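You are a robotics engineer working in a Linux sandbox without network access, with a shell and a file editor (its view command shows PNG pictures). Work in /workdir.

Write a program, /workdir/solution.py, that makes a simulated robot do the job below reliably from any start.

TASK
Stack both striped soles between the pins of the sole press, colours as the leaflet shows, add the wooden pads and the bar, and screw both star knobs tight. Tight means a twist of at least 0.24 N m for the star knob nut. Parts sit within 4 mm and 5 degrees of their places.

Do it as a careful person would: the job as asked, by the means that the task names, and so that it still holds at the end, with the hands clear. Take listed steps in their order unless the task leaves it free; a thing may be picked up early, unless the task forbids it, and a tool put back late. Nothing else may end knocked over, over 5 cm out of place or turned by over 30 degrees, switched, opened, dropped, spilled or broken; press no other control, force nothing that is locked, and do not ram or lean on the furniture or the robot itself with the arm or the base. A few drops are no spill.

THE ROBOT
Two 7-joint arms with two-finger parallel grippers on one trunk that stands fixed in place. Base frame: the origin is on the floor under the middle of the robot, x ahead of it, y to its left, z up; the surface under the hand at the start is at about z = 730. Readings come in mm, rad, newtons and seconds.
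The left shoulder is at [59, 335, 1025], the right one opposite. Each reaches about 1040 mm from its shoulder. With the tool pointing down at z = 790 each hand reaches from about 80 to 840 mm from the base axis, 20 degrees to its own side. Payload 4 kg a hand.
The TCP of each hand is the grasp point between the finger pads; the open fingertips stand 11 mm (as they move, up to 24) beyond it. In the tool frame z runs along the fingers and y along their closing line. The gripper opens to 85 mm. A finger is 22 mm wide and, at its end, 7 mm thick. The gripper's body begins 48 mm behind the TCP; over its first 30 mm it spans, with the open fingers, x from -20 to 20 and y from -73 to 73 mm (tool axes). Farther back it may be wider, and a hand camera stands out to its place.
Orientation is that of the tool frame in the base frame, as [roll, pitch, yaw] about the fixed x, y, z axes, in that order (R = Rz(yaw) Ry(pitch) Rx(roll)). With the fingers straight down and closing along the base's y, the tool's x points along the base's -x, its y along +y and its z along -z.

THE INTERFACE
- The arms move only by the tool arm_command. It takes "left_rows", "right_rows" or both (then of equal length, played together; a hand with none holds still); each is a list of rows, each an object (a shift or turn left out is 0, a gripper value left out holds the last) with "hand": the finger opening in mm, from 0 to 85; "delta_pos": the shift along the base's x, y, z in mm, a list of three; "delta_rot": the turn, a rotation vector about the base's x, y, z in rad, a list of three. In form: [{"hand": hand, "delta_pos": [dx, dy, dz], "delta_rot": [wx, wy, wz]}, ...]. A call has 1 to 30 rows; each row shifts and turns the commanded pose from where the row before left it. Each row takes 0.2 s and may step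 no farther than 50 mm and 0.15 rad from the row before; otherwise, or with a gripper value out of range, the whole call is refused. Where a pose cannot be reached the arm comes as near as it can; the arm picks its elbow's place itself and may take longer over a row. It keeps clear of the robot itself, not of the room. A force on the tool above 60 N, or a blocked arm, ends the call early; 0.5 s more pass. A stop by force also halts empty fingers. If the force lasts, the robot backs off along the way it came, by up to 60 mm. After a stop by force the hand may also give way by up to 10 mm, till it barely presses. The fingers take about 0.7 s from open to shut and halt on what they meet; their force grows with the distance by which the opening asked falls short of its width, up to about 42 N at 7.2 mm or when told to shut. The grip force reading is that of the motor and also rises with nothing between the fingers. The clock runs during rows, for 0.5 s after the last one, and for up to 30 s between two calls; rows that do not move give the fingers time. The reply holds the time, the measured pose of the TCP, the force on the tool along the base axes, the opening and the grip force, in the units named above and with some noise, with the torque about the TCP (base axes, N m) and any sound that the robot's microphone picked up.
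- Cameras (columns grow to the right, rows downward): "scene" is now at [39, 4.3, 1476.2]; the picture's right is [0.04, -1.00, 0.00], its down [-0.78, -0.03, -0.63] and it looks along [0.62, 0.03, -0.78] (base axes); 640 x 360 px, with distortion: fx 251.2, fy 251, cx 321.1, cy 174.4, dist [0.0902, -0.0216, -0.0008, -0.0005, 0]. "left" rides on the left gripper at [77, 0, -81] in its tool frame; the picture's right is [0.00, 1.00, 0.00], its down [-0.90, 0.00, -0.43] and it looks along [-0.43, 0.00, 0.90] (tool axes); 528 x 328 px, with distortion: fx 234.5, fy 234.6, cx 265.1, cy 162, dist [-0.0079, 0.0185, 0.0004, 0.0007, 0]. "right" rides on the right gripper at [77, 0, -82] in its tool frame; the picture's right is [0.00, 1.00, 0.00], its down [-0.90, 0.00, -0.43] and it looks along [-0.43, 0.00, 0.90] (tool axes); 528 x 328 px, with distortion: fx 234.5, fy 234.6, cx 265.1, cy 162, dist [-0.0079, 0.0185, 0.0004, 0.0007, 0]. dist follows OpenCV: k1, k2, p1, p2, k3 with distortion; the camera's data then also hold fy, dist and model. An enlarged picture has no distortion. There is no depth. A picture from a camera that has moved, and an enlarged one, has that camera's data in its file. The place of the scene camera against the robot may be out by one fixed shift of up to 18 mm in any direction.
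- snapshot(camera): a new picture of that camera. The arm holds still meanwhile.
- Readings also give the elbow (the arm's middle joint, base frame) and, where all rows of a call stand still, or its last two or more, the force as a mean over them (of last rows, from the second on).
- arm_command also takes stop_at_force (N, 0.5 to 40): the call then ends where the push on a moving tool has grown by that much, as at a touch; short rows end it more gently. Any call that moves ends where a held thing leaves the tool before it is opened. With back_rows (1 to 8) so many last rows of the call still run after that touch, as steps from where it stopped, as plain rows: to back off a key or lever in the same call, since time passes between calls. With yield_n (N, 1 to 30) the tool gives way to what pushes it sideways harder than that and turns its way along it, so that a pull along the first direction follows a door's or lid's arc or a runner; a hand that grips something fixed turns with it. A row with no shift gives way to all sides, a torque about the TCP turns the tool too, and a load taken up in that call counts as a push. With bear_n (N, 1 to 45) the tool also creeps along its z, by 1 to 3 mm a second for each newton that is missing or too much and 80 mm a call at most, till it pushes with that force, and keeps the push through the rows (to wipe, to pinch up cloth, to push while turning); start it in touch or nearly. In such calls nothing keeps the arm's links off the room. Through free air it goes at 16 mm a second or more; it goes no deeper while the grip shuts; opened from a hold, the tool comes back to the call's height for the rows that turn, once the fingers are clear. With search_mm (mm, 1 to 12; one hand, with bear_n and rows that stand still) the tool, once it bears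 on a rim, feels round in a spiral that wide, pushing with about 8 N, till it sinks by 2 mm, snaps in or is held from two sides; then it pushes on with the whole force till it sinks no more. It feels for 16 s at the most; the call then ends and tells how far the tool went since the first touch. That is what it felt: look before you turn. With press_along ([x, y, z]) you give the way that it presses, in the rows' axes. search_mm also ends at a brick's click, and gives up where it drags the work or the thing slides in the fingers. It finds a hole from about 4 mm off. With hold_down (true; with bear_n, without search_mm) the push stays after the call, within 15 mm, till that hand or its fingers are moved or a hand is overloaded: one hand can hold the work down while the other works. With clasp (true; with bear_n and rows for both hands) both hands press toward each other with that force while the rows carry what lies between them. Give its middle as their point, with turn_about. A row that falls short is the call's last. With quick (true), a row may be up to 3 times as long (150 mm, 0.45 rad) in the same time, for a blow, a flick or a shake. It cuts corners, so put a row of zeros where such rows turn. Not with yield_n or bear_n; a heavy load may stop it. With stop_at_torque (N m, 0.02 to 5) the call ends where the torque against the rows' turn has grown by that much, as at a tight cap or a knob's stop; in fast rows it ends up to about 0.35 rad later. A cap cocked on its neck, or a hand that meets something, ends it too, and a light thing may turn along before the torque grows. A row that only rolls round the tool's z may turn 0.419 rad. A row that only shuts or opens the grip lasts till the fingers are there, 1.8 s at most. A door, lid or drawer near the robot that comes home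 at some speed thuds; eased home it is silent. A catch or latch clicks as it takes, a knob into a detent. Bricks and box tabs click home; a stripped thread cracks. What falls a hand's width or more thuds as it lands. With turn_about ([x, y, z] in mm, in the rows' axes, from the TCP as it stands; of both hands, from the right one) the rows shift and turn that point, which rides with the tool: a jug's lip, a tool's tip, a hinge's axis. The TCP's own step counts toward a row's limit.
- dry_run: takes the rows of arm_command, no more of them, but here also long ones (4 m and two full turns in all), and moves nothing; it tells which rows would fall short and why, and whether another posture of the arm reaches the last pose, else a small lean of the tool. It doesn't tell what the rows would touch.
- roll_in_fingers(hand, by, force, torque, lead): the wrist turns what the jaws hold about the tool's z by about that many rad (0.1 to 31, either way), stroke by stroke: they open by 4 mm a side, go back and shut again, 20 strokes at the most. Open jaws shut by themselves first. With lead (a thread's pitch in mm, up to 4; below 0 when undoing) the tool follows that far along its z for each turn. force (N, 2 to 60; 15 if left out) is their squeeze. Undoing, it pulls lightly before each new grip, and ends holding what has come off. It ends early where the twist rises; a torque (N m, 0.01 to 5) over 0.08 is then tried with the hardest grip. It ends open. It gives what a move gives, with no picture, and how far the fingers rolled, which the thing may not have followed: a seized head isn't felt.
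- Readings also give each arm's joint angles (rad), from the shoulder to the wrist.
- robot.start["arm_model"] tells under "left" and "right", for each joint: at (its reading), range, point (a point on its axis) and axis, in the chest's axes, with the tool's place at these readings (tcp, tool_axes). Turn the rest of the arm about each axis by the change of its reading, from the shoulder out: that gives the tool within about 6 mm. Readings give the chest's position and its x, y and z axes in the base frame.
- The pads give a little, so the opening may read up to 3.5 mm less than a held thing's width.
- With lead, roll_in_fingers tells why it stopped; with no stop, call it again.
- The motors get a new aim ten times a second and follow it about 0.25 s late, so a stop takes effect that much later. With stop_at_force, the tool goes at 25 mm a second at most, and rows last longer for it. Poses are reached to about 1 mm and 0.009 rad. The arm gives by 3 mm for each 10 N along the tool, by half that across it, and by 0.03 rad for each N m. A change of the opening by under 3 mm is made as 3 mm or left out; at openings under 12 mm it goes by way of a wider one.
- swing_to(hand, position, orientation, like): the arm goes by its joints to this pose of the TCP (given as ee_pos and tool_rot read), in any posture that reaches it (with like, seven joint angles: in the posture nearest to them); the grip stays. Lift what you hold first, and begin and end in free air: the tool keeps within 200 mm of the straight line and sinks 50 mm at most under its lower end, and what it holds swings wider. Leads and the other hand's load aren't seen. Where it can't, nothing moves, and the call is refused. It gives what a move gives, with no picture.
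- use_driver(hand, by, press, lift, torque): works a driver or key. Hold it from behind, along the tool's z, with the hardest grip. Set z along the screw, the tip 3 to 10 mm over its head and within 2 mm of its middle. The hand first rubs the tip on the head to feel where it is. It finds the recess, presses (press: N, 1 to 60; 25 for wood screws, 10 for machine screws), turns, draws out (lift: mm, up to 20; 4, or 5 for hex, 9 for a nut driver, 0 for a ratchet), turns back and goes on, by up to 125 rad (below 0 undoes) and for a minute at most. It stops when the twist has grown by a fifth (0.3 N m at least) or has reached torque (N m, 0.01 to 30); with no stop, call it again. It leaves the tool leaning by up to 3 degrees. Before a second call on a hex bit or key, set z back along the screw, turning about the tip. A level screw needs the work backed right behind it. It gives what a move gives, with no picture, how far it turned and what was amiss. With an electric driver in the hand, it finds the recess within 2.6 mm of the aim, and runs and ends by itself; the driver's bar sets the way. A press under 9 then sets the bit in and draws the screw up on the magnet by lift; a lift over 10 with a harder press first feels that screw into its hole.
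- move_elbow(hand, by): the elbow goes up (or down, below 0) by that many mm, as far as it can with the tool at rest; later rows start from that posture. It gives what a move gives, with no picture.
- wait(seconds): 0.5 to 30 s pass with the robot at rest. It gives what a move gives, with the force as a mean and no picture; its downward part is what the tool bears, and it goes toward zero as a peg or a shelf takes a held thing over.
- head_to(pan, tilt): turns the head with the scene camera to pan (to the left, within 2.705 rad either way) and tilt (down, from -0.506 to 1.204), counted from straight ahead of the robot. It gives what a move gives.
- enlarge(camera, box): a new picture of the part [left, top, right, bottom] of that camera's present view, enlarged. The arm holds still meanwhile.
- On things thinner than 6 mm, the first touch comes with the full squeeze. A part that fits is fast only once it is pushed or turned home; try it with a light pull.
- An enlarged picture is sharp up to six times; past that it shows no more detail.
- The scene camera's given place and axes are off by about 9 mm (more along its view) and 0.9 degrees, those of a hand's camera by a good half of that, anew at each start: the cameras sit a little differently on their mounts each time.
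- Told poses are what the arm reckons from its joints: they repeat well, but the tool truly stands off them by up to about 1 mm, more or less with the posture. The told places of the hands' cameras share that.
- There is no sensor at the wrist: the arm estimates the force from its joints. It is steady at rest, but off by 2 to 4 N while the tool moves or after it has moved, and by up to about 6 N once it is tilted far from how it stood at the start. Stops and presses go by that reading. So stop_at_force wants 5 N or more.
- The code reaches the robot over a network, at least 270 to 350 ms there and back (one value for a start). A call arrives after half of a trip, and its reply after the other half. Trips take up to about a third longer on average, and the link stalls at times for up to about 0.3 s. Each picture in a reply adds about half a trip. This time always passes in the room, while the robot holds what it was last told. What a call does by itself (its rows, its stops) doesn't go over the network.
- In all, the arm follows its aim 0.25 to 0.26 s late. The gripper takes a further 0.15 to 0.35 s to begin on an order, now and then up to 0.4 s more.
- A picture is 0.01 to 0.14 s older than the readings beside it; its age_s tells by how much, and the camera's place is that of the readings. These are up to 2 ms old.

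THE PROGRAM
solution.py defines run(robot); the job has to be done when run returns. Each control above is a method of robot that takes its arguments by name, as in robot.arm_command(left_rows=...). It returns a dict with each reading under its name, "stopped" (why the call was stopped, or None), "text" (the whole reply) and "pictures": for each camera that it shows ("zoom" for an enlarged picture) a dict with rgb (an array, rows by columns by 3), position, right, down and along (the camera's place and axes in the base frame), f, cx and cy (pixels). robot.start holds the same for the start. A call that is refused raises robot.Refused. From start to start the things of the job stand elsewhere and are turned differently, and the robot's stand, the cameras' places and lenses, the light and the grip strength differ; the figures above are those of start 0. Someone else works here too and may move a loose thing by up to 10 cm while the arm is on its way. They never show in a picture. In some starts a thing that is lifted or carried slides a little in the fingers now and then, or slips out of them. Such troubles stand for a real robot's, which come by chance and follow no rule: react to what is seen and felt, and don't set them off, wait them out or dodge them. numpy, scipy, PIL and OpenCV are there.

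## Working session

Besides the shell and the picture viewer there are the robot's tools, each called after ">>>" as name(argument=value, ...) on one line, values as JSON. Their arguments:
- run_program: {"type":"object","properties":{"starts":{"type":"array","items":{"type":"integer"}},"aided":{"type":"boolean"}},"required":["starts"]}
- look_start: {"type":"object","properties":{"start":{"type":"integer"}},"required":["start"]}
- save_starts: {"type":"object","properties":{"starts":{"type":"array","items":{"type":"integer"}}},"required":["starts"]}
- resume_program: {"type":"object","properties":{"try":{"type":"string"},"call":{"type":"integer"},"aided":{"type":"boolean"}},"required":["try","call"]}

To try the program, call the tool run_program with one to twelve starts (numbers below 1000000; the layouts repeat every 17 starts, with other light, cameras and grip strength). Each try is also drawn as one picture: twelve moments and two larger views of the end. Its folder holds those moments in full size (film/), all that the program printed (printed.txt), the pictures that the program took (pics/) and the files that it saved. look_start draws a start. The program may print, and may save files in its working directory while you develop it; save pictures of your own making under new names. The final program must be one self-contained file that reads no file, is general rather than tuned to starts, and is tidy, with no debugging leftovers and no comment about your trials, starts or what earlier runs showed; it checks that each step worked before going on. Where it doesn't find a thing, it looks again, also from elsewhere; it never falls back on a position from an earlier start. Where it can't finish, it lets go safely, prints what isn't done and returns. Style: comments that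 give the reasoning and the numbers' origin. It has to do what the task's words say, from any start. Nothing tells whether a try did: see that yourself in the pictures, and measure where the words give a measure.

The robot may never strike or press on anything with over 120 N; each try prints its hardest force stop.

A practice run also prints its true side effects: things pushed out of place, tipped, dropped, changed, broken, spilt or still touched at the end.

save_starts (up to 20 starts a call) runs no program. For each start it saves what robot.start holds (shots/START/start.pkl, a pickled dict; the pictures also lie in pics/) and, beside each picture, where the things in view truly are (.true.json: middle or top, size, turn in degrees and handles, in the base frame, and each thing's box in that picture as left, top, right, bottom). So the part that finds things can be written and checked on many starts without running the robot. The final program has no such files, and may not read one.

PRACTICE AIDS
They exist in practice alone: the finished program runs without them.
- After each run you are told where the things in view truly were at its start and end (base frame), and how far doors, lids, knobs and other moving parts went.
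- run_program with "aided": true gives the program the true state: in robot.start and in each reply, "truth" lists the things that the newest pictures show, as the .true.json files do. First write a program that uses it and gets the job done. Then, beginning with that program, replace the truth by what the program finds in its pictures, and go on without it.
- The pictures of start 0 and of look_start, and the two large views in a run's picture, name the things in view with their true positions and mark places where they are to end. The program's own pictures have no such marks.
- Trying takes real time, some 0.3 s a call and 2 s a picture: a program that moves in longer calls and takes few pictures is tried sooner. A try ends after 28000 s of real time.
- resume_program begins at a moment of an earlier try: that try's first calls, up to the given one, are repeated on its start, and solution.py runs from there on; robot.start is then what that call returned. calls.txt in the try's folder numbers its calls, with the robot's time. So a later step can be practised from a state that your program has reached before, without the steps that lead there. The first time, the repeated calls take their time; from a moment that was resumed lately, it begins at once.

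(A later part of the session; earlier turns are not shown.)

```bash
cd /workdir && cut -c1-260 runs/015_start1/printed.txt | sed -n 175,262p
```

```text
  [323 t693] look left pad sup 1.00 n2 [650.2 -22.7 785.4] [-0.22, 0.0, -0.33] err [ 0.2  0.3 -0.6] true yaw 90.0 tilt 180  | seat [ 0.2 -0.2 -0.8]
== right pad at call 323 t 693
GRIP right pad right hold [-25.2  -3.2  12.2] [-0.0, 0.0, -3.78] roll [ 0.  0. -0.] cpu 0.0 [-0.93, 0.237, -0.538, 1.82, 0.133, 1.122, -0.058]
      free [ 712.3 -281.6  756.9] [-1.72, -0.91, 8.61] 0.99
  [327 t703] look right pad sup 0.99 n3 [ 712.5 -281.7  757.2] [0.0, -0.0, 8.65] err [ 1.5 -1.7  1.2] true yaw -81.0 tilt 0  | seat [  60.9 -163.4  -30.3]
      free [ 712.4 -281.9  757.2] [0.27, -0.15, 8.68] 0.99
  [329 t706] look right pad sup 0.99 n3 [ 712.5 -281.8  757.2] [0.0, -0.0, 8.71] err [ 1.5 -1.8  1.2] true yaw -81.0 tilt 0  | seat [  60.8 -163.5  -30.3]
  [335 t720] hand right pad sup 0.99 n2 [ 650.5 -118.2  850.7] [1.56, -0.12, 0.66] err [ 0.6 -1.   0.7] true yaw -89.0 tilt 0 | hold [-25.1  -2.7  11.9] [-1.13, -0.04, -4.29] gap 39.6 | seat [-0.5  0.2 63.5]
  [337 t724] hand right pad sup 1.00 n2 [ 651.5 -118.7  804.8] [-1.14, -0.49, 0.17] err [ 0.5 -0.8  0.8] true yaw -90.0 tilt 2 | hold [-25.1  -2.9  12. ] [-0.51, 0.15, -4.3] gap 39.6 | seat [ 0.4 -0.2 17.6]
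  [339 t727] hand right pad sup 0.94 n2 [ 651.3 -118.1  787.8] [0.08, -0.35, 0.19] err [ 1.4 -1.1  0.8] true yaw -90.0 tilt 1 | hold [-25.1  -2.8  12. ] [-0.7, 0.08, -4.32] gap 39.6 | seat [0.2 0.4 0.6]
  [343 t732] look right pad sup 0.99 n2 [ 651.3 -118.5  786.4] [1.05, -0.28, 0.19] err [ 0.3 -1.4  0.4] true yaw -90.0 tilt 0  | seat [ 0.1 -0.1 -0.8]
== bar at call 343 t 732
GRIP bar right hold [-0.   9.6 13.5] [28.71, -28.71, 86.64] roll [-0. -0.  0.] cpu 0.4 [0.126, 0.953, -0.51, 1.141, 0.457, 1.162, -0.707]
      free [784.  -54.  744.4] [-1.12, 1.78, -7.91] 0.99
  [345 t737] look bar sup 0.99 n3 [783.8 -55.5 745.2] [-0.0, 0.0, -7.93] err [ 2.8 -0.5  1.2] true yaw -98.0 tilt 0  | seat [132.7  15.  -56.3]
      free [783.3 -55.3 746.1] [-0.49, -0.89, -7.99] 1.00
  [347 t740] look bar sup 1.00 n3 [783.4 -55.3 745.2] [-0.0, -0.0, -7.99] err [ 2.4 -0.3  1.2] true yaw -98.0 tilt 0  | seat [132.3  15.3 -56.3]
  [354 t752] hand bar sup 0.85 n2 [651.3 -71.  851. ] [0.18, -0.41, 0.35] err [ 1.4 -0.9  1. ] true yaw -90.0 tilt 0 | hold [-0.3 10.9 13.1] [28.76, -28.4, 86.23] gap 25.9 | seat [ 0.4 -0.1 49.9]
  [357 t756] hand bar sup 0.89 n2 [650.9 -71.  837.8] [-0.33, -0.33, 0.31] err [ 1.  -1.   0.8] true yaw -90.0 tilt 0 | hold [-0.3 10.5 12.4] [28.77, -28.47, 86.27] gap 25.9 | seat [ 0.  -0.2 36.6]
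  [360 t761] hand bar sup 0.82 n2 [650.9 -71.1 802. ] [-0.03, -1.13, 0.07] err [ 1.  -1.1  1. ] true yaw -90.0 tilt 0 | hold [-0.  10.8 12.5] [29.61, -27.66, 85.88] gap 25.9 | seat [-0.1 -0.2  0.8]
  [364 t767] look bar sup 0.87 n2 [651.5 -70.5 803. ] [-0.12, 4.27, -0.18] err [ 0.9 -0.5  4. ] true yaw -90.0 tilt 0  | seat [0.5 0.3 1.8]
== knob at call 364 t 767
GRIP knob left hold [ 0.   0.  11.4] [-0.0, 0.0, -36.0] roll [0. 0. 0.] cpu 0.0 [-0.03, 0.199, 0.567, 1.854, -0.129, 1.122, 0.246]
      free [ 474.4 -177.9  749.9] [-0.68, -2.15, 10.16] 1.00
  [368 t778] look knob sup 0.97 n3 [ 475.1 -178.2  751.3] [-0.0, -0.0, 10.23] err [ 0.1 -0.2  0.8] true yaw 154.0 tilt 0  | seat [-174.3 -224.8  -69.9]
      free [ 475.3 -178.5  752.2] [-0.0, -0.42, 10.18] 0.97
  [370 t780] look knob sup 0.96 n3 [ 474.9 -178.3  751.3] [0.0, -0.0, 10.18] err [-0.1 -0.3  0.8] true yaw 154.0 tilt 0  | seat [-174.5 -224.8  -69.9]
  [376 t795] hand knob sup 0.94 n2 [650.8  45.9 858.8] [-0.51, -1.18, -0.19] err [ 1.  -1.2  1.3] true yaw 144.0 tilt 1 | hold [ 0.   0.3 10.6] [0.08, 0.91, -35.9] gap 35.3 | seat [ 0.6 -0.  37.6]
  [378 t798] hand knob sup 0.90 n2 [650.1  45.7 844. ] [0.18, 0.24, -0.41] err [ 1.1 -0.2  1.5] true yaw 144.0 tilt 1 | hold [-0.   0.3 10.6] [0.05, 0.62, -35.69] gap 35.3 | seat [-0.1 -0.2 22.8]
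  [381 t802] hand knob sup 0.94 n2 [650.7  45.1 829.9] [0.15, -0.41, -0.55] err [ 0.7 -0.9  1.4] true yaw 144.0 tilt 0 | hold [ 0.   0.4 10.7] [-0.17, 1.05, -35.53] gap 35.3 | seat [ 0.4 -0.8  8.7]
   ROLL {'hand': 'left', 'by': 31, 'lead': 1.25, 'torque': 0.4} {'stopped': None, 't': 868.2, 'fingers rolled': 15.359, 'strokes': 6} [650.1, 45.5, 839.0] 2.73
   ROLL {'hand': 'left', 'by': 31, 'lead': 1.25, 'torque': 0.4} {'stopped': None, 't': 930.2, 'fingers rolled': 12.566, 'strokes': 5} [650.1, 45.8, 837.4] 2.735
   ROLL {'hand': 'left', 'by': 31, 'lead': 1.25, 'torque': 0.4} {'stopped': None, 't': 992.0, 'fingers rolled': 12.566, 'strokes': 5} [649.9, 46.0, 835.6] 2.735
   ROLL {'hand': 'left', 'by': 31, 'lead': 1.25, 'torque': 0.4} {'stopped': None, 't': 1055.4, 'fingers rolled': 12.566, 'strokes': 5} [649.3, 45.4, 833.9] 2.721
   STOP call 386 roll_in_fingers the twist at the wrist rose to the torque asked for
   ROLL {'hand': 'left', 'by': 31, 'lead': 1.25, 'torque': 0.4} {'stopped': 'the twist at the wrist rose to the torque asked for', 't': 1084.2, 'fingers rolled': 2.077, 'strokes': 3} [649.7, 45.0, 833.6] 1.021
   TWIST 0.49 [-0.12, -0.13, 0.04, 0.09, 0.01, 0.05, 0.06, 0.1, 0.1, 0.08, 0.09, 0.31, 0.43, 0.55]
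A knob is tight, at about 0.49 N m.
== knob at call 406 t 1114
GRIP knob right hold [-0.   0.  11.4] [-0.0, -0.0, 72.0] roll [0. 0. 0.] cpu 0.2 [-1.009, 0.25, -0.634, 1.822, 0.161, 1.119, -0.084]
  [409 t1123] look knob FAILED sup 0.51 n13 [593.5 -87.  741.1] [6.66, 1.74, 11.62] err [ 56.1 -15.8  -9.3] true yaw 99.0 tilt 0  | seat [-57.6 100.1 -80.9]
The knob: it is not where it was.
OVERLOOK [411] knob [539.2 -69.7 749.6] sup 1.00 n4 [538.1 -71.2 749. ] [1.66, -1.6, 26.89] err [ 1.3 -0.8 -1.5] true yaw 99.0 tilt 0 cpu 0.1
GRIP knob right hold [ 0.   0.  11.4] [-0.0, 0.0, -36.0] roll [0. 0. 0.] cpu 0.3 [0.164, 0.792, -0.679, 1.253, 0.49, 1.257, -0.337]
      free [539.3 -70.6 752.8] [-0.55, -2.41, 27.66] 1.00
  [413 t1130] look knob sup 1.00 n3 [539.1 -70.5 752.2] [-0.0, -0.0, 27.94] err [ 2.1 -0.5  1.7] true yaw 99.0 tilt 0  | seat [-112.   116.6  -69.7]
      free [539.4 -70.9 753.6] [-0.1, -0.67, 27.7] 0.92
  [415 t1133] look knob sup 0.92 n3 [538.5 -70.8 752.2] [0.0, 0.0, 27.76] err [ 1.5 -0.8  1.7] true yaw 99.0 tilt 0  | seat [-112.6  116.4  -69.7]
  [421 t1147] hand knob sup 0.96 n2 [ 651.6 -186.7  858.9] [-0.67, -0.73, 71.3] err [ 1.8 -0.7  2.4] true yaw 143.0 tilt 0 | hold [0.3 0.3 9.5] [0.36, 0.75, -35.1] gap 34.6 | seat [ 0.4  0.2 36.6]
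  [423 t1149] hand knob sup 0.94 n2 [ 651.4 -186.7  845.7] [0.16, -0.31, 72.24] err [ 2.4 -0.6  3.2] true yaw 144.0 tilt 1 | hold [0.2 0.2 9.5] [0.59, 0.73, -35.09] gap 34.6 | seat [ 0.2  0.1 23.5]
   STOP call 424 arm_command stopped in row 7 (right hand): the force on the tool changed by as much as was asked; the commanded pose now lies on the row's line, as far along as the tool got
   EXTRA call 425 {'the right tool went since the first touch': [0.3, 1.3, 0.2]}
  [427 t1171] hand knob sup 0.95 n2 [ 652.4 -185.   843.2] [-0.05, -0.2, 71.79] err [ 2.4 -0.   2.7] true yaw 144.0 tilt 1 | hold [0.2 0.2 9.5] [0.51, 0.6, -34.9] gap 34.6 | seat [ 1.2  1.8 21. ]
The knob: it does not go onto the stud.
   STOP call 430 arm_command stopped in row 27 (right hand): the force on the tool changed by as much as was asked; the commanded pose now lies on the row's line, as far along as the tool got
GRIP knob right hold [-0.   0.  11.4] [-0.0, -0.0, 72.0] roll [0. 0. 0.] cpu 0.1 [0.253, 0.775, -0.433, 1.398, 0.346, 1.042, -0.892]
  [435 t1193] look knob sup 0.97 n2 [538.8 -71.1 751.6] [-2.57, -9.21, 25.22] err [ 1.5 -1.2 -1.7] true yaw 97.0 tilt 11  | seat [-112.3  116.1  -70.2]
  [437 t1196] look knob sup 0.95 n2 [538.  -68.8 755.6] [-1.81, -10.63, 25.43] err [1.  1.3 2.3] true yaw 97.0 tilt 11  | seat [-113.1  118.3  -66.3]
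  [443 t1210] hand knob sup 1.00 n2 [ 652.2 -186.8  856.2] [-0.45, -2.08, -71.41] err [ 1.5 -1.   2.7] true yaw 0.0 tilt 1 | hold [-0.4 -1.2 12.4] [0.55, 1.62, 71.57] gap 35.3 | seat [ 1.  0. 34.]
  [445 t1212] hand knob sup 0.98 n2 [ 651.7 -186.2  845.7] [0.18, -0.34, -71.81] err [ 1.7 -1.2  2.2] true yaw 0.0 tilt 1 | hold [-0.4 -1.2 12.4] [0.52, 1.63, 71.54] gap 35.3 | seat [ 0.5  0.6 23.4]
   STOP call 446 arm_command stopped in row 6 (right hand): the force on the tool changed by as much as was asked; the commanded pose now lies on the row's line, as far along as the tool got
   EXTRA call 447 {'the right tool went since the first touch': [-0.4, 3.7, -1.9]}
  [449 t1234] hand knob sup 1.00 n2 [ 651.5 -182.6  842. ] [1.08, -1.4, -72.33] err [ 1.8 -1.6  2.6] true yaw -1.0 tilt 0 | hold [-0.3 -0.8 12.2] [-0.62, 2.93, 71.53] gap 35.3 | seat [ 0.3  4.2 19.8]
The knob: it does not go onto the stud.
GRIP knob right hold [ 0.   0.  11.4] [-0.0, 0.0, 0.0] roll [0. 0. 0.] cpu 0.0 [0.082, 0.784, -0.791, 1.604, 0.829, 0.934, 0.525]
  [457 t1256] look knob sup 0.99 n2 [539.6 -71.  754.1] [-0.76, -12.08, 25.84] err [1.7 0.3 0.8] true yaw 97.0 tilt 11  | seat [-111.5  116.1  -67.8]
  [459 t1259] look knob sup 0.96 n2 [539.7 -70.7 755.8] [-1.75, -11.76, 25.66] err [1.8 0.5 2.6] true yaw 97.0 tilt 11  | seat [-111.5  116.5  -66. ]
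  [465 t1273] hand knob sup 0.99 n2 [ 649.9 -187.4  855.9] [-0.59, -0.81, 0.48] err [ 2.1 -1.5  2.4] true yaw 72.0 tilt 1 | hold [ 0.6  0.2 12.6] [0.68, 0.39, -0.37] gap 34.6 | seat [-1.2 -0.6 33.7]
  [467 t1275] hand knob sup 0.97 n2 [ 651.7 -186.2  845.2] [-0.39, -0.4, 0.01] err [ 1.8 -1.2  2.7] true yaw 72.0 tilt 1 | hold [ 0.6  0.2 12.5] [0.96, 0.61, -0.39] gap 34.6 | seat [ 0.5  0.6 22.9]
   STOP call 468 arm_command stopped in row 7 (right hand): the force on the tool changed by as much as was asked; the commanded pose now lies on the row's line, as far along as the tool got
   EXTRA call 469 {'the right tool went since the first touch': [1.6, 0.6, -0.6]}
  [471 t1297] hand knob sup 0.98 n2 [ 653.9 -185.4  842.5] [0.3, -1.47, 0.27] err [ 2.2 -1.3  3. ] true yaw 72.0 tilt 1 | hold [ 0.9  0.3 12.5] [0.52, 1.59, -0.87] gap 34.6 | seat [ 2.7  1.4 20.2]
The knob: it does not go onto the stud.
GRIP knob right hold [ 0.   0.  11.4] [-0.0, 0.0, 0.0] roll [0. 0. 0.] cpu 0.0 [0.29, 0.668, -0.415, 1.639, 0.532, 0.761, -0.518]
  [479 t1316] look knob sup 1.00 n2 [539.3 -70.1 753.7] [-2.0, -11.27, 26.77] err [ 1.4 -0.   0.4] true yaw 99.0 tilt 11  | seat [-111.8  117.   -68.2]
  [481 t1318] look knob sup 0.96 n2 [539.6 -69.7 755.9] [-1.89, -11.66, 26.76] err [1.7 0.5 2.6] true yaw 99.0 tilt 11  | seat [-111.5  117.5  -66. ]
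  [487 t1332] hand knob sup 1.00 n2 [ 650.7 -187.1  857.8] [-0.28, -1.02, 1.09] err [ 1.9 -1.2  2.3] true yaw 73.0 tilt 0 | hold [ 0.5  0.3 11.5] [0.5, 0.86, -1.06] gap 34.6 | seat [-0.5 -0.3 35.6]
  [489 t1334] hand knob sup 0.99 n2 [ 651.3 -186.1  845.2] [-0.45, -0.06, 0.17] err [ 1.3 -1.2  2.7] true yaw 72.0 tilt 1 | hold [ 0.5  0.2 11.4] [0.68, 0.98, -1.12] gap 34.6 | seat [ 0.1  0.7 23. ]
   STOP call 490 arm_command stopped in row 6 (right hand): the force on the tool changed by as much as was asked; the commanded pose now lies on the row's line, as far along as the tool got
   EXTRA call 491 {'the right tool went since the first touch': [0.7, -3.3, -0.6]}
  [493 t1356] hand knob sup 0.98 n2 [ 652.3 -189.6  842.7] [-0.18, -1.7, 0.23] err [ 1.6 -1.7  3.2] true yaw 72.0 tilt 1 | hold [ 0.7  0.3 11.2] [0.61, 1.94, -1.28] gap 34.6 | seat [ 1.1 -2.8 20.4]
The knob: it does not go onto the stud.
GRIP knob right hold [ 0.   0.  11.4] [-0.0, 0.0, 0.0] roll [0. 0. 0.] cpu 0.0 [0.3, 0.665, -0.396, 1.635, 0.515, 0.764, -0.473]
  [501 t1374] look knob sup 0.99 n2 [540.2 -72.1 754. ] [-1.91, -12.48, 30.09] err [1.5 0.1 0.8] true yaw 102.0 tilt 12  | seat [-110.9  115.1  -67.9]
  [503 t1377] look knob sup 0.95 n2 [540.4 -71.4 755.9] [-2.75, -12.15, 30.39] err [1.7 0.7 2.6] true yaw 102.0 tilt 12  | seat [-110.7  115.8  -66. ]
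  [509 t1391] hand knob sup 0.98 n2 [ 651.4 -187.4  856.9] [-0.05, 0.08, 3.75] err [ 1.4 -1.4  2.4] true yaw 76.0 tilt 1 | hold [-0.3  0.4 11.5] [0.06, -0.43, -3.57] gap 33.8 | seat [ 0.2 -0.6 34.7]
  [511 t1393] hand knob sup 1.00 n2 [ 651.3 -186.6  845.2] [-0.52, -0.07, 0.27] err [ 2.3 -1.7  2.7] true yaw 72.0 tilt 1 | hold [-0.3  0.3 11.5] [0.45, -0.19, -3.63] gap 33.8 | seat [ 0.1  0.2 23. ]
   STOP call 512 arm_command stopped in row 7 (right hand): the force on the tool changed by as much as was asked; the commanded pose now lies on the row's line, as far along as the tool got
```

View /workdir/runs/015_start1/film.png

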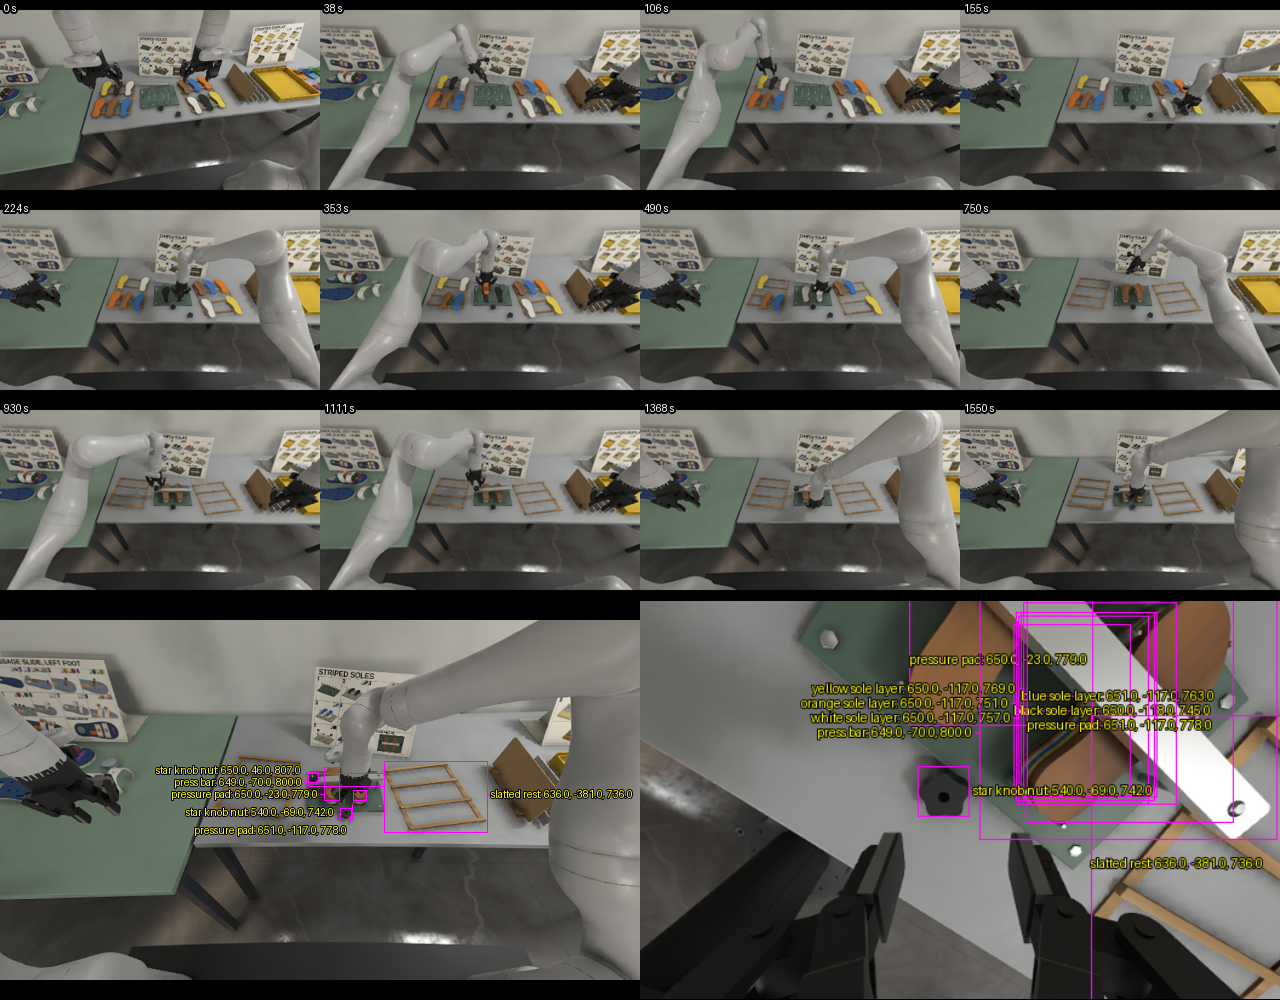

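```bash
cd /workdir && ls runs; ls runs/015_start1 | head -20; ls runs/015_start1/film; for r in 013 014; do echo "#### $r"; cut -c1-250 runs/${r}_start0/printed.txt | head -60; done
```

```text
002_start1
003_start0
004_start0
005_start0
006_start0
008_start0
009_start0
010_start0
011_start0
012_start0
013_start0
014_start0
015_start1
015_start12
015_start14
015_start5
calls.txt
film
film.png
o037_look.jpg
o039_look.jpg
o045_hand.jpg
o047_hand.jpg
o049_hand.jpg
o053_look.jpg
o057_look.jpg
o059_look.jpg
o065_hand.jpg
o067_hand.jpg
o069_hand.jpg
o071_hand.jpg
o079_look.jpg
o081_look.jpg
o087_hand.jpg
o089_hand.jpg
o091_hand.jpg
00_0s.png
01_38s.png
02_106s.png
03_155s.png
04_224s.png
05_353s.png
06_490s.png
07_750s.png
08_930s.png
09_1111s.png
10_1368s.png
11_1550s.png
#### 013
== knob at call 355 t 0
GRIP knob left hold [ 0.5  1.4 11.5] [-0.0, 0.0, -18.0] roll [0. 0. 0.] cpu 0.0 [0.162, 0.019, 0.609, 2.073, -0.009, 1.052, 0.054]
knob: the right arm did not arrive (out of reach)
GRIP knob left hold [ 0.5  1.4 11.5] [-0.0, 0.0, -18.0] roll [0. 0. 0.] cpu 0.0 [0.162, 0.019, 0.609, 2.073, -0.009, 1.052, 0.054]
      free [492.  -21.7 750.6] [-0.64, -1.61, -14.86] 0.99
  [359 t685] look knob sup 1.00 n3 [492.4 -22.  751.4] [-0.0, -0.0, -14.84] err [0.4 0.  0.9] true yaw 129.0 tilt 0  | seat [-157.4 -168.4  -69.9]
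      free [492.8 -22.5 752.5] [-1.51, -0.68, -14.55] 0.95
  [361 t688] look knob sup 0.95 n3 [492.2 -22.3 751.4] [-0.0, -0.0, -14.85] err [ 0.2 -0.3  0.9] true yaw 129.0 tilt 0  | seat [-157.6 -168.7  -69.9]
  [367 t702] hand knob sup 1.00 n2 [650.7 148.3 857.3] [-0.37, -0.67, 1.15] err [0.9 0.2 1.8] true yaw 145.0 tilt 0 | hold [-0.   0.3 10.8] [0.26, 0.68, -19.33] gap 34.3 | seat [ 0.9  1.9 36. ]
  [369 t704] hand knob sup 1.00 n2 [649.5 146.2 845.4] [-0.11, -0.31, -0.13] err [1.5 0.2 0.9] true yaw 144.0 tilt 0 | hold [ 0.   0.4 10.8] [-0.02, 0.7, -19.04] gap 34.3 | seat [-0.4 -0.2 24.1]
   hover knob bottom over plate 82.0 [649.3, 146.0, 856.2] [-0.9, 0.0, -1.1] [-0.05, 0.05, -0.19] 34.3 0.113
   STOP call 370 arm_command stopped in row 8 (left hand): the force on the tool changed by as much as was asked; the commanded pose now lies on the row's line, as far along as the tool got
left 13.033656319870683
   touch knob bottom over plate 76.9 [649.2, 146.1, 851.1] [0.1, -0.4, 0.5] [-0.25, 0.08, -0.25] 34.3 0.113
  [371 t707] hand knob sup 1.00 n2 [649.6 146.3 840.5] [0.05, -0.09, -0.13] err [ 1.6 -0.7  1. ] true yaw 144.0 tilt 0 | hold [-0.   0.4 10.8] [-0.13, 0.52, -19.06] gap 34.3 | seat [-0.3 -0.1 19.2]
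t: 709.2
left_ee_pos: [650.1, 145.5, 842.0]
left_tool_rot: [-3.138, 0.01, -0.335]
left_force: [1.7, 0.0, -1.0]
left_mean force: [1.6, -0.04, 0.74]
left_ft_torque: [-0.1, -0.16, -0.09]
left_finger_gap: 34.3
left_finger_force: 42.0
left_joint angles: [0.372, 0.92, 0.154, 1.075, -0.129, 1.166, 0.11]
left_elbow: [373.9, 213.0, 1278.9]
right_ee_pos: [320.3, -450.3, 980.4]
right_tool_rot: [3.142, -0.002, -0.394]
right_force: [1.7, 0.2, -1.1]
right_mean force: [1.65, 0.13, -1.21]
right_ft_torque: [0.08, 0.04, 0.09]
right_finger_gap: 37.8
right_finger_force: 0.1
right_joint angles: [-0.665, 0.038, -0.236, 2.051, 0.01, 1.052, 0.031]
right_elbow: [67.9, -342.8, 1445.0]
left joints allow a turn about the tool's z of: [3.491, -3.491]
chest position: [0.2, 0.0, 1025.0]
chest axes: [[1.0, 0.0, -0.0001], [0.0, 1.0, 0.0], [0.0001, 0.0, 1.0]]
head pan, tilt: [0.002, 0.899]
stops so far: 1, the hardest at 67 N
   bear knob bottom over plate 67.8 [650.1, 145.5, 842.0] [1.7, 0.0, -1.0] [-0.1, -0.16, -0.09] 34.3 0.11
  [373 t709] hand knob sup 0.97 n2 [650.1 145.4 831.1] [0.21, -1.92, -0.59] err [ 0.5 -0.6  1.7] true yaw 144.0 tilt 2 | hold [ 0.4  0.4 10.8] [-0.22, 2.53, -18.6] gap 34.3 | seat [ 0.2 -1.   9.9]
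   ROLL {'hand': 'left', 'by': 6.3, 'lead': 1.25, 'torque': 0.35} t: 733.0
left_ee_pos: [649.9, 145.5, 842.0]
left_tool_rot: [3.14, -0.007, 2.806]
left_force: [-0.1, 0.2, 1.1]
left_mean force: [0.03, 0.39, 1.26]
left_ft_torque: [-0.08, 0.05, -0.17]
left_finger_gap: 51.1
left_finger_force: 0.1
left_joint angles: [0.035, 1.011, -0.649, 1.059, 0.572, 1.243, 2.848]
left_elbow: [414.0, 324.1, 1251.9]
right_ee_pos: [320.2, -450.3, 980.5]
right_tool_rot: [3.142, -0.002, -0.394]
right_force: [1.7, 0.2, -1.1]
right_mean force: [1.79, 0.14, -1.11]
right_ft_torque: [0.07, 0.02, 0.05]
right_finger_gap: 37.8
right_finger_force: 0.0
right_joint angles: [-0.665, 0.038, -0. {'left_ee_pos': [649.9, 145.5, 842.0], 'left_tool_rot': [3.14, -0.007, 2.806], 'left_force': [-0.1, 0.2, 1.1], 'left_mean force': [0.03, 0.39, 1.26], 'left_ft_torque': [-0.08, 0.05, -0.17], 'left_finger_gap': 5
   rolled knob bottom over plate 67.8 [649.9, 145.5, 842.0] [-0.1, 0.2, 1.1] [-0.08, 0.05, -0.17] 51.1 2.848
#### 014
== knob at call 35 t 0
GRIP knob left hold [ 0.   0.  11.4] [-0.0, 0.0, -36.0] roll [0. 0. 0.] cpu 0.0 [-0.559, 0.038, -0.126, 2.053, 0.003, 1.054, 0.035]
      free [492.2 -21.9 750.4] [0.28, -2.39, -15.6] 0.99
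  [37 t102] look knob sup 0.98 n3 [492.7 -22.3 751.4] [0.0, -0.0, -15.14] err [ 0.7 -0.3  0.9] true yaw 129.0 tilt 0  | seat [-157.1 -168.8  -69.9]
      free [492.6 -22.6 752.5] [-0.76, -1.27, -15.13] 0.99
  [39 t104] look knob sup 0.98 n3 [492.2 -22.2 751.4] [-0.0, -0.0, -15.0] err [ 0.2 -0.2  0.9] true yaw 129.0 tilt 0  | seat [-157.6 -168.7  -69.9]
  [45 t118] hand knob sup 0.96 n2 [651.5 146.2 858.2] [0.66, -0.61, 7.84] err [ 0.6 -0.7  1.7] true yaw 152.0 tilt 1 | hold [-0.5  0.9 10. ] [-0.27, 0.19, -44.14] gap 34.7 | seat [ 1.6 -0.2 36.9]
  [48 t122] hand knob sup 0.96 n2 [649.6 146.5 844.8] [-0.5, -0.95, 0.02] err [ 0.8 -0.6  1.3] true yaw 144.0 tilt 1 | hold [-0.3  1.   9.8] [-0.39, 1.22, -44.07] gap 34.7 | seat [-0.3  0.1 23.5]
   EXTRA call 49 {'the left tool went since the first touch': [-0.2, 0.1, -0.8]}
   search knob bottom over plate 65.9 [649.8, 146.4, 839.1] [2.7, 5.4, 8.3] [0.0, 0.07, -0.07] 34.3 0.246
  [50 t141] hand knob sup 0.97 n2 [650.6 145.4 829.9] [0.0, -1.46, 3.04] err [ 0.9 -0.6  1.4] true yaw 147.0 tilt 0 | hold [-0.6  1.5  9. ] [-0.79, 1.2, -49.38] gap 34.3 | seat [ 0.7 -1.   8.6]
   ROLL {'hand': 'left', 'lead': 1.25, 'by': 31, 'torque': 0.3} {'stopped': None, 't': 207.2, 'fingers rolled': 15.359, 'strokes': 6} [650.1, 145.5, 837.0] 2.929
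      [([650.0, 146.0, 815.0], -12.0, [805.0, 826.0])]
   ROLL {'hand': 'left', 'lead': 1.25, 'by': 31, 'torque': 0.3} {'stopped': None, 't': 269.6, 'fingers rolled': 12.392, 'strokes': 5} [649.5, 146.0, 835.3] 2.77
      [([650.0, 146.0, 813.0], -2.0, [802.0, 823.0])]
   STOP call 55 roll_in_fingers the twist at the wrist rose to the torque asked for
   ROLL {'hand': 'left', 'lead': 1.25, 'by': 31, 'torque': 0.3} {'stopped': 'the twist at the wrist rose to the torque asked for', 't': 335.7, 'fingers rolled': 9.652, 'strokes': 6} [649.8, 145.6, 834.4] 0.426
      [([650.0, 146.0, 811.0], 148.0, [800.0, 821.0])]
   gripped knob bottom over plate 58.4 [649.0, 147.1, 830.8] [0.3, -0.3, 0.0] [-0.21, 0.15, -0.25] 34.3 0.49
   turn knob bottom over plate 58.4 [649.0, 147.1, 830.8] [0.5, -0.1, -0.2] [-0.09, 0.12, 0.09] 34.3 0.503
      [([650.0, 146.0, 811.0], 147.0, [800.0, 821.0])]
   turn knob bottom over plate 58.4 [649.0, 147.1, 830.8] [0.0, 0.2, -0.7] [-0.05, 0.2, 0.09] 34.3 0.525
      [([650.0, 146.0, 811.0], 145.0, [800.0, 821.0])]
   turn knob bottom over plate 58.4 [649.0, 147.1, 830.8] [0.0, 0.1, -0.6] [-0.22, 0.03, 0.56] 34.3 0.539
      [([650.0, 146.0, 811.0], 145.0, [800.0, 821.0])]
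   turn knob bottom over plate 58.4 [649.0, 147.2, 830.8] [-1.2, 0.1, -0.2] [-0.11, -0.18, 0.73] 34.3 0.557
      [([650.0, 146.0, 811.0], 145.0, [800.0, 821.0])]
   turn knob bottom over plate 58.4 [649.1, 147.2, 830.8] [-1.7, 0.2, -0.6] [-0.2, -0.02, 0.5] 34.7 0.585
      [([650.0, 146.0, 811.0], 145.0, [800.0, 821.0])]
   turn knob bottom over plate 58.4 [649.1, 147.2, 830.8] [-1.2, 0.2, -0.3] [-0.01, 0.02, 0.7] 34.7 0.604
      [([650.0, 146.0, 811.0], 145.0, [800.0, 821.0])]
   turn knob bottom over plate 58.4 [649.1, 147.2, 830.8] [-1.0, 0.1, 0.0] [-0.16, 0.07, 0.58] 34.7 0.625
      [([650.0, 146.0, 811.0], 145.0, [800.0, 821.0])]
   turn knob bottom over plate 58.3 [649.1, 147.2, 830.7] [-0.6, 0.9, -0.3] [-0.35, 0.22, 0.44] 35.1 0.649
      [([650.0, 146.0, 811.0], 145.0, [800.0, 821.0])]
   turn knob bottom over plate 58.3 [649.1, 147.3, 830.7] [-0.8, 1.3, 0.2] [-0.27, 0.0, 0.46] 35.1 0.668
      [([650.0, 146.0, 811.0], 145.0, [800.0, 821.0])]
   turn knob bottom over plate 58.3 [649.2, 147.3, 830.7] [-0.5, 0.4, 0.1] [-0.24, 0.09, 0.43] 35.1 0.695
      [([650.0, 146.0, 811.0], 145.0, [800.0, 821.0])]
   turn knob bottom over plate 58.3 [649.2, 147.4, 830.7] [-0.4, -0.9, 0.6] [0.09, 0.17, 0.29] 35.1 0.717
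      [([650.0, 146.0, 811.0], 145.0, [800.0, 821.0])]
   turn knob bottom over plate 58.3 [649.2, 147.4, 830.7] [-0.1, -1.3, 0.7] [0.2, 0.11, 0.24] 35.1 0.737
      [([650.0, 146.0, 811.0], 145.0, [800.0, 821.0])]
   turn knob bottom over plate 58.3 [649.3, 147.4, 830.7] [0.3, 0.2, -0.2] [-0.12, 0.14, 0.31] 35.1 0.761
      [([650.0, 146.0, 811.0], 145.0, [800.0, 821.0])]
   turn knob bottom over plate 58.3 [649.4, 147.4, 830.7] [0.0, -0.1, 0.3] [-0.16, 0.13, 0.25] 35.1 0.787
      [([650.0, 146.0, 811.0], 145.0, [800.0, 821.0])]
   open knob bottom over plate 58.4 [649.4, 147.4, 830.8] [0.5, 0.1, 0.1] [-0.16, 0.33, -0.15] 49.9 0.794
      [([650.0, 146.0, 811.0], 145.0, [800.0, 821.0])]
== knob at call 89 t 370
GRIP knob right hold [ 0.   0.  11.4] [-0.0, 0.0, 0.0] roll [0. 0. 0.] cpu 0.0 [-1.3, 0.086, -0.911, 2.037, 0.075, 1.054, -0.049]
      free [532.7 107.8 752.7] [0.96, -1.64, -9.72] 0.99
  [92 t378] look knob sup 0.99 n3 [532.6 107.9 752.1] [0.0, -0.0, -9.48] err [ 0.6 -0.1  1.6] true yaw 135.0 tilt 0  | seat [-117.8  193.   -70.2]
      free [532.9 107.5 753.3] [-0.41, -0.95, -9.53] 0.97
  [94 t380] look knob sup 0.98 n3 [532.4 107.5 752.1] [-0.0, -0.0, -9.55] err [ 0.4 -0.5  1.6] true yaw 135.0 tilt 0  | seat [-118.   192.6  -70.1]
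  [100 t394] hand knob sup 0.98 n2 [647.5 -85.4 857.9] [0.1, 0.0, -0.73] err [ 0.5 -0.4  2.4] true yaw 144.0 tilt 1 | hold [-0.3  0.1 10.4] [0.27, 0.16, 0.1] gap 35.1 | seat [-1.5  0.6 35.9]
  [102 t396] hand knob sup 0.99 n2 [649.3 -86.4 845.7] [0.08, 0.01, -0.19] err [ 0.3 -0.4  2.2] true yaw 144.0 tilt 1 | hold [-0.3  0.1 10.5] [0.29, 0.14, 0.05] gap 35.1 | seat [ 0.3 -0.3 23.7]
   STOP call 104 arm_command stopped in row 3 (right hand): it sank and bears again, or is held from two sides; the commanded pose is now the measured one
   EXTRA call 104 {'the right tool went since the first touch': [-1.1, -2.3, -11.1]}
   search knob bottom over plate 65.8 [650.6, -86.5, 840.4] [-0.5, 1.2, 1.3] [-0.07, -0.14, 0.31] 34.7 -0.728
```

```bash
cd /workdir && ls runs/015_start1/pics | tail -30; ls runs/015_start1 | grep -v "^o[0-9]" | tr '\n' ' '; sed -n 360,410p runs/015_start1/calls.txt | cut -c1-200
```

```text
558_zoom.json
558_zoom.png
560_zoom.json
560_zoom.png
566_zoom.json
566_zoom.png
568_zoom.json
568_zoom.png
572_zoom.json
572_zoom.png
580_zoom.json
580_zoom.png
582_zoom.json
582_zoom.png
589_zoom.json
589_zoom.png
591_zoom.json
591_zoom.png
595_zoom.json
595_zoom.png
603_zoom.json
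603_zoom.png
605_zoom.json
605_zoom.png
611_zoom.json
611_zoom.png
613_zoom.json
613_zoom.png
618_zoom.json
618_zoom.png
calls.txt film film.png pics printed.txt s035.pkl s053.pkl s135.pkl s155.pkl s177.pkl s199.pkl s221.pkl s241.pkl s261.pkl s281.pkl s303.pkl s323.pkl s343.pkl s364.pkl s406.pkl solution.py v037.pkl v049.pkl v091.pkl v111.pkl v131.pkl v409.pkl 360 761.7 s enlarge
361 763.3 s arm_command
362 765.5 s arm_command
363 766.6 s arm_command
364 767.0 s enlarge
365 768.3 s arm_command
366 772.7 s arm_command
367 777.5 s arm_command
368 777.9 s enlarge
369 780.2 s arm_command
370 780.6 s enlarge
371 784.5 s arm_command
372 786.6 s arm_command
373 789.1 s arm_command
374 791.4 s arm_command
375 795.1 s arm_command
376 795.4 s enlarge
377 797.5 s arm_command
378 797.9 s enlarge
379 801.0 s arm_command
380 802.5 s arm_command
381 802.9 s enlarge
382 868.2 s roll_in_fingers
383 930.2 s roll_in_fingers
384 992.0 s roll_in_fingers
385 1055.4 s roll_in_fingers
386 1084.2 s roll_in_fingers
387 1085.5 s arm_command
388 1089.0 s arm_command
389 1090.2 s arm_command
390 1091.5 s arm_command
391 1092.9 s arm_command
392 1094.1 s arm_command
393 1095.4 s arm_command
394 1097.4 s arm_command
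395 1098.7 s arm_command
396 1100.0 s arm_command
397 1101.2 s arm_command
398 1102.5 s arm_command
399 1103.8 s arm_command
400 1105.0 s arm_command
401 1106.3 s arm_command
402 1107.6 s arm_command
403 1109.0 s arm_command
404 1111.3 s arm_command
405 1111.7 s enlarge
406 1113.6 s arm_command
407 1117.8 s arm_command
408 1122.7 s arm_command
409 1123.0 s enlarge
410 1126.7 s arm_command
```

```bash
cd /workdir && cat dev/mont.py; ls runs/015_start1/pics | sed -n 230,290p | tr '\n' ' '; python dev/mont.py runs/015_start1/o364_look.jpg runs/015_start1/o381_hand.jpg runs/015_start1/o409_look.jpg runs/015_start1/o411_over.jpg runs/015_start1/o423_hand.jpg runs/015_start1/film/09_1111s.png
```

```text
import sys,cv2,numpy as np
def mont(ims,cols=3,size=(528,328),out='/workdir/tmp/all.png',labels=None):
    a=[]
    for i,im in enumerate(ims):
        l=labels[i] if labels else str(i)
        if isinstance(im,str): l=im.split('/')[-1][:-4]; im=cv2.imread(im)
        im=cv2.resize(np.ascontiguousarray(im),size,interpolation=cv2.INTER_AREA if im.shape[1]>size[0] else cv2.INTER_LINEAR); cv2.putText(im,l,(5,16),0,0.5,(0,0,255),1); a.append(im)
    while len(a)%cols: a.append(a[0]*0)
    cv2.imwrite(out,np.vstack([np.hstack(a[i:i+cols]) for i in range(0,len(a),cols)]))
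if __name__=='__main__': mont(sys.argv[1:])
393_zoom.png 400_zoom.json 400_zoom.png 401_zoom.json 401_zoom.png 403_zoom.json 403_zoom.png 404_zoom.json 404_zoom.png 406_zoom.json 406_zoom.png 407_zoom.json 407_zoom.png 411_zoom.json 411_zoom.png 415_zoom.json 415_zoom.png 417_zoom.json 417_zoom.png 424_zoom.json 424_zoom.png 426_zoom.json 426_zoom.png 429_zoom.json 429_zoom.png 458_zoom.json 458_zoom.png 462_zoom.json 462_zoom.png 464_zoom.json 464_zoom.png 466_zoom.json 466_zoom.png 468_zoom.json 468_zoom.png 474_zoom.json 474_zoom.png 476_zoom.json 476_zoom.png 481_zoom.json 481_zoom.png 489_zoom.json 489_zoom.png 491_zoom.json 491_zoom.png 497_zoom.json 497_zoom.png 499_zoom.json 499_zoom.png 504_zoom.json 504_zoom.png 512_zoom.json 512_zoom.png 514_zoom.json 514_zoom.png 520_zoom.json 520_zoom.png 522_zoom.json 522_zoom.png 526_zoom.json 526_zoom.png 
```

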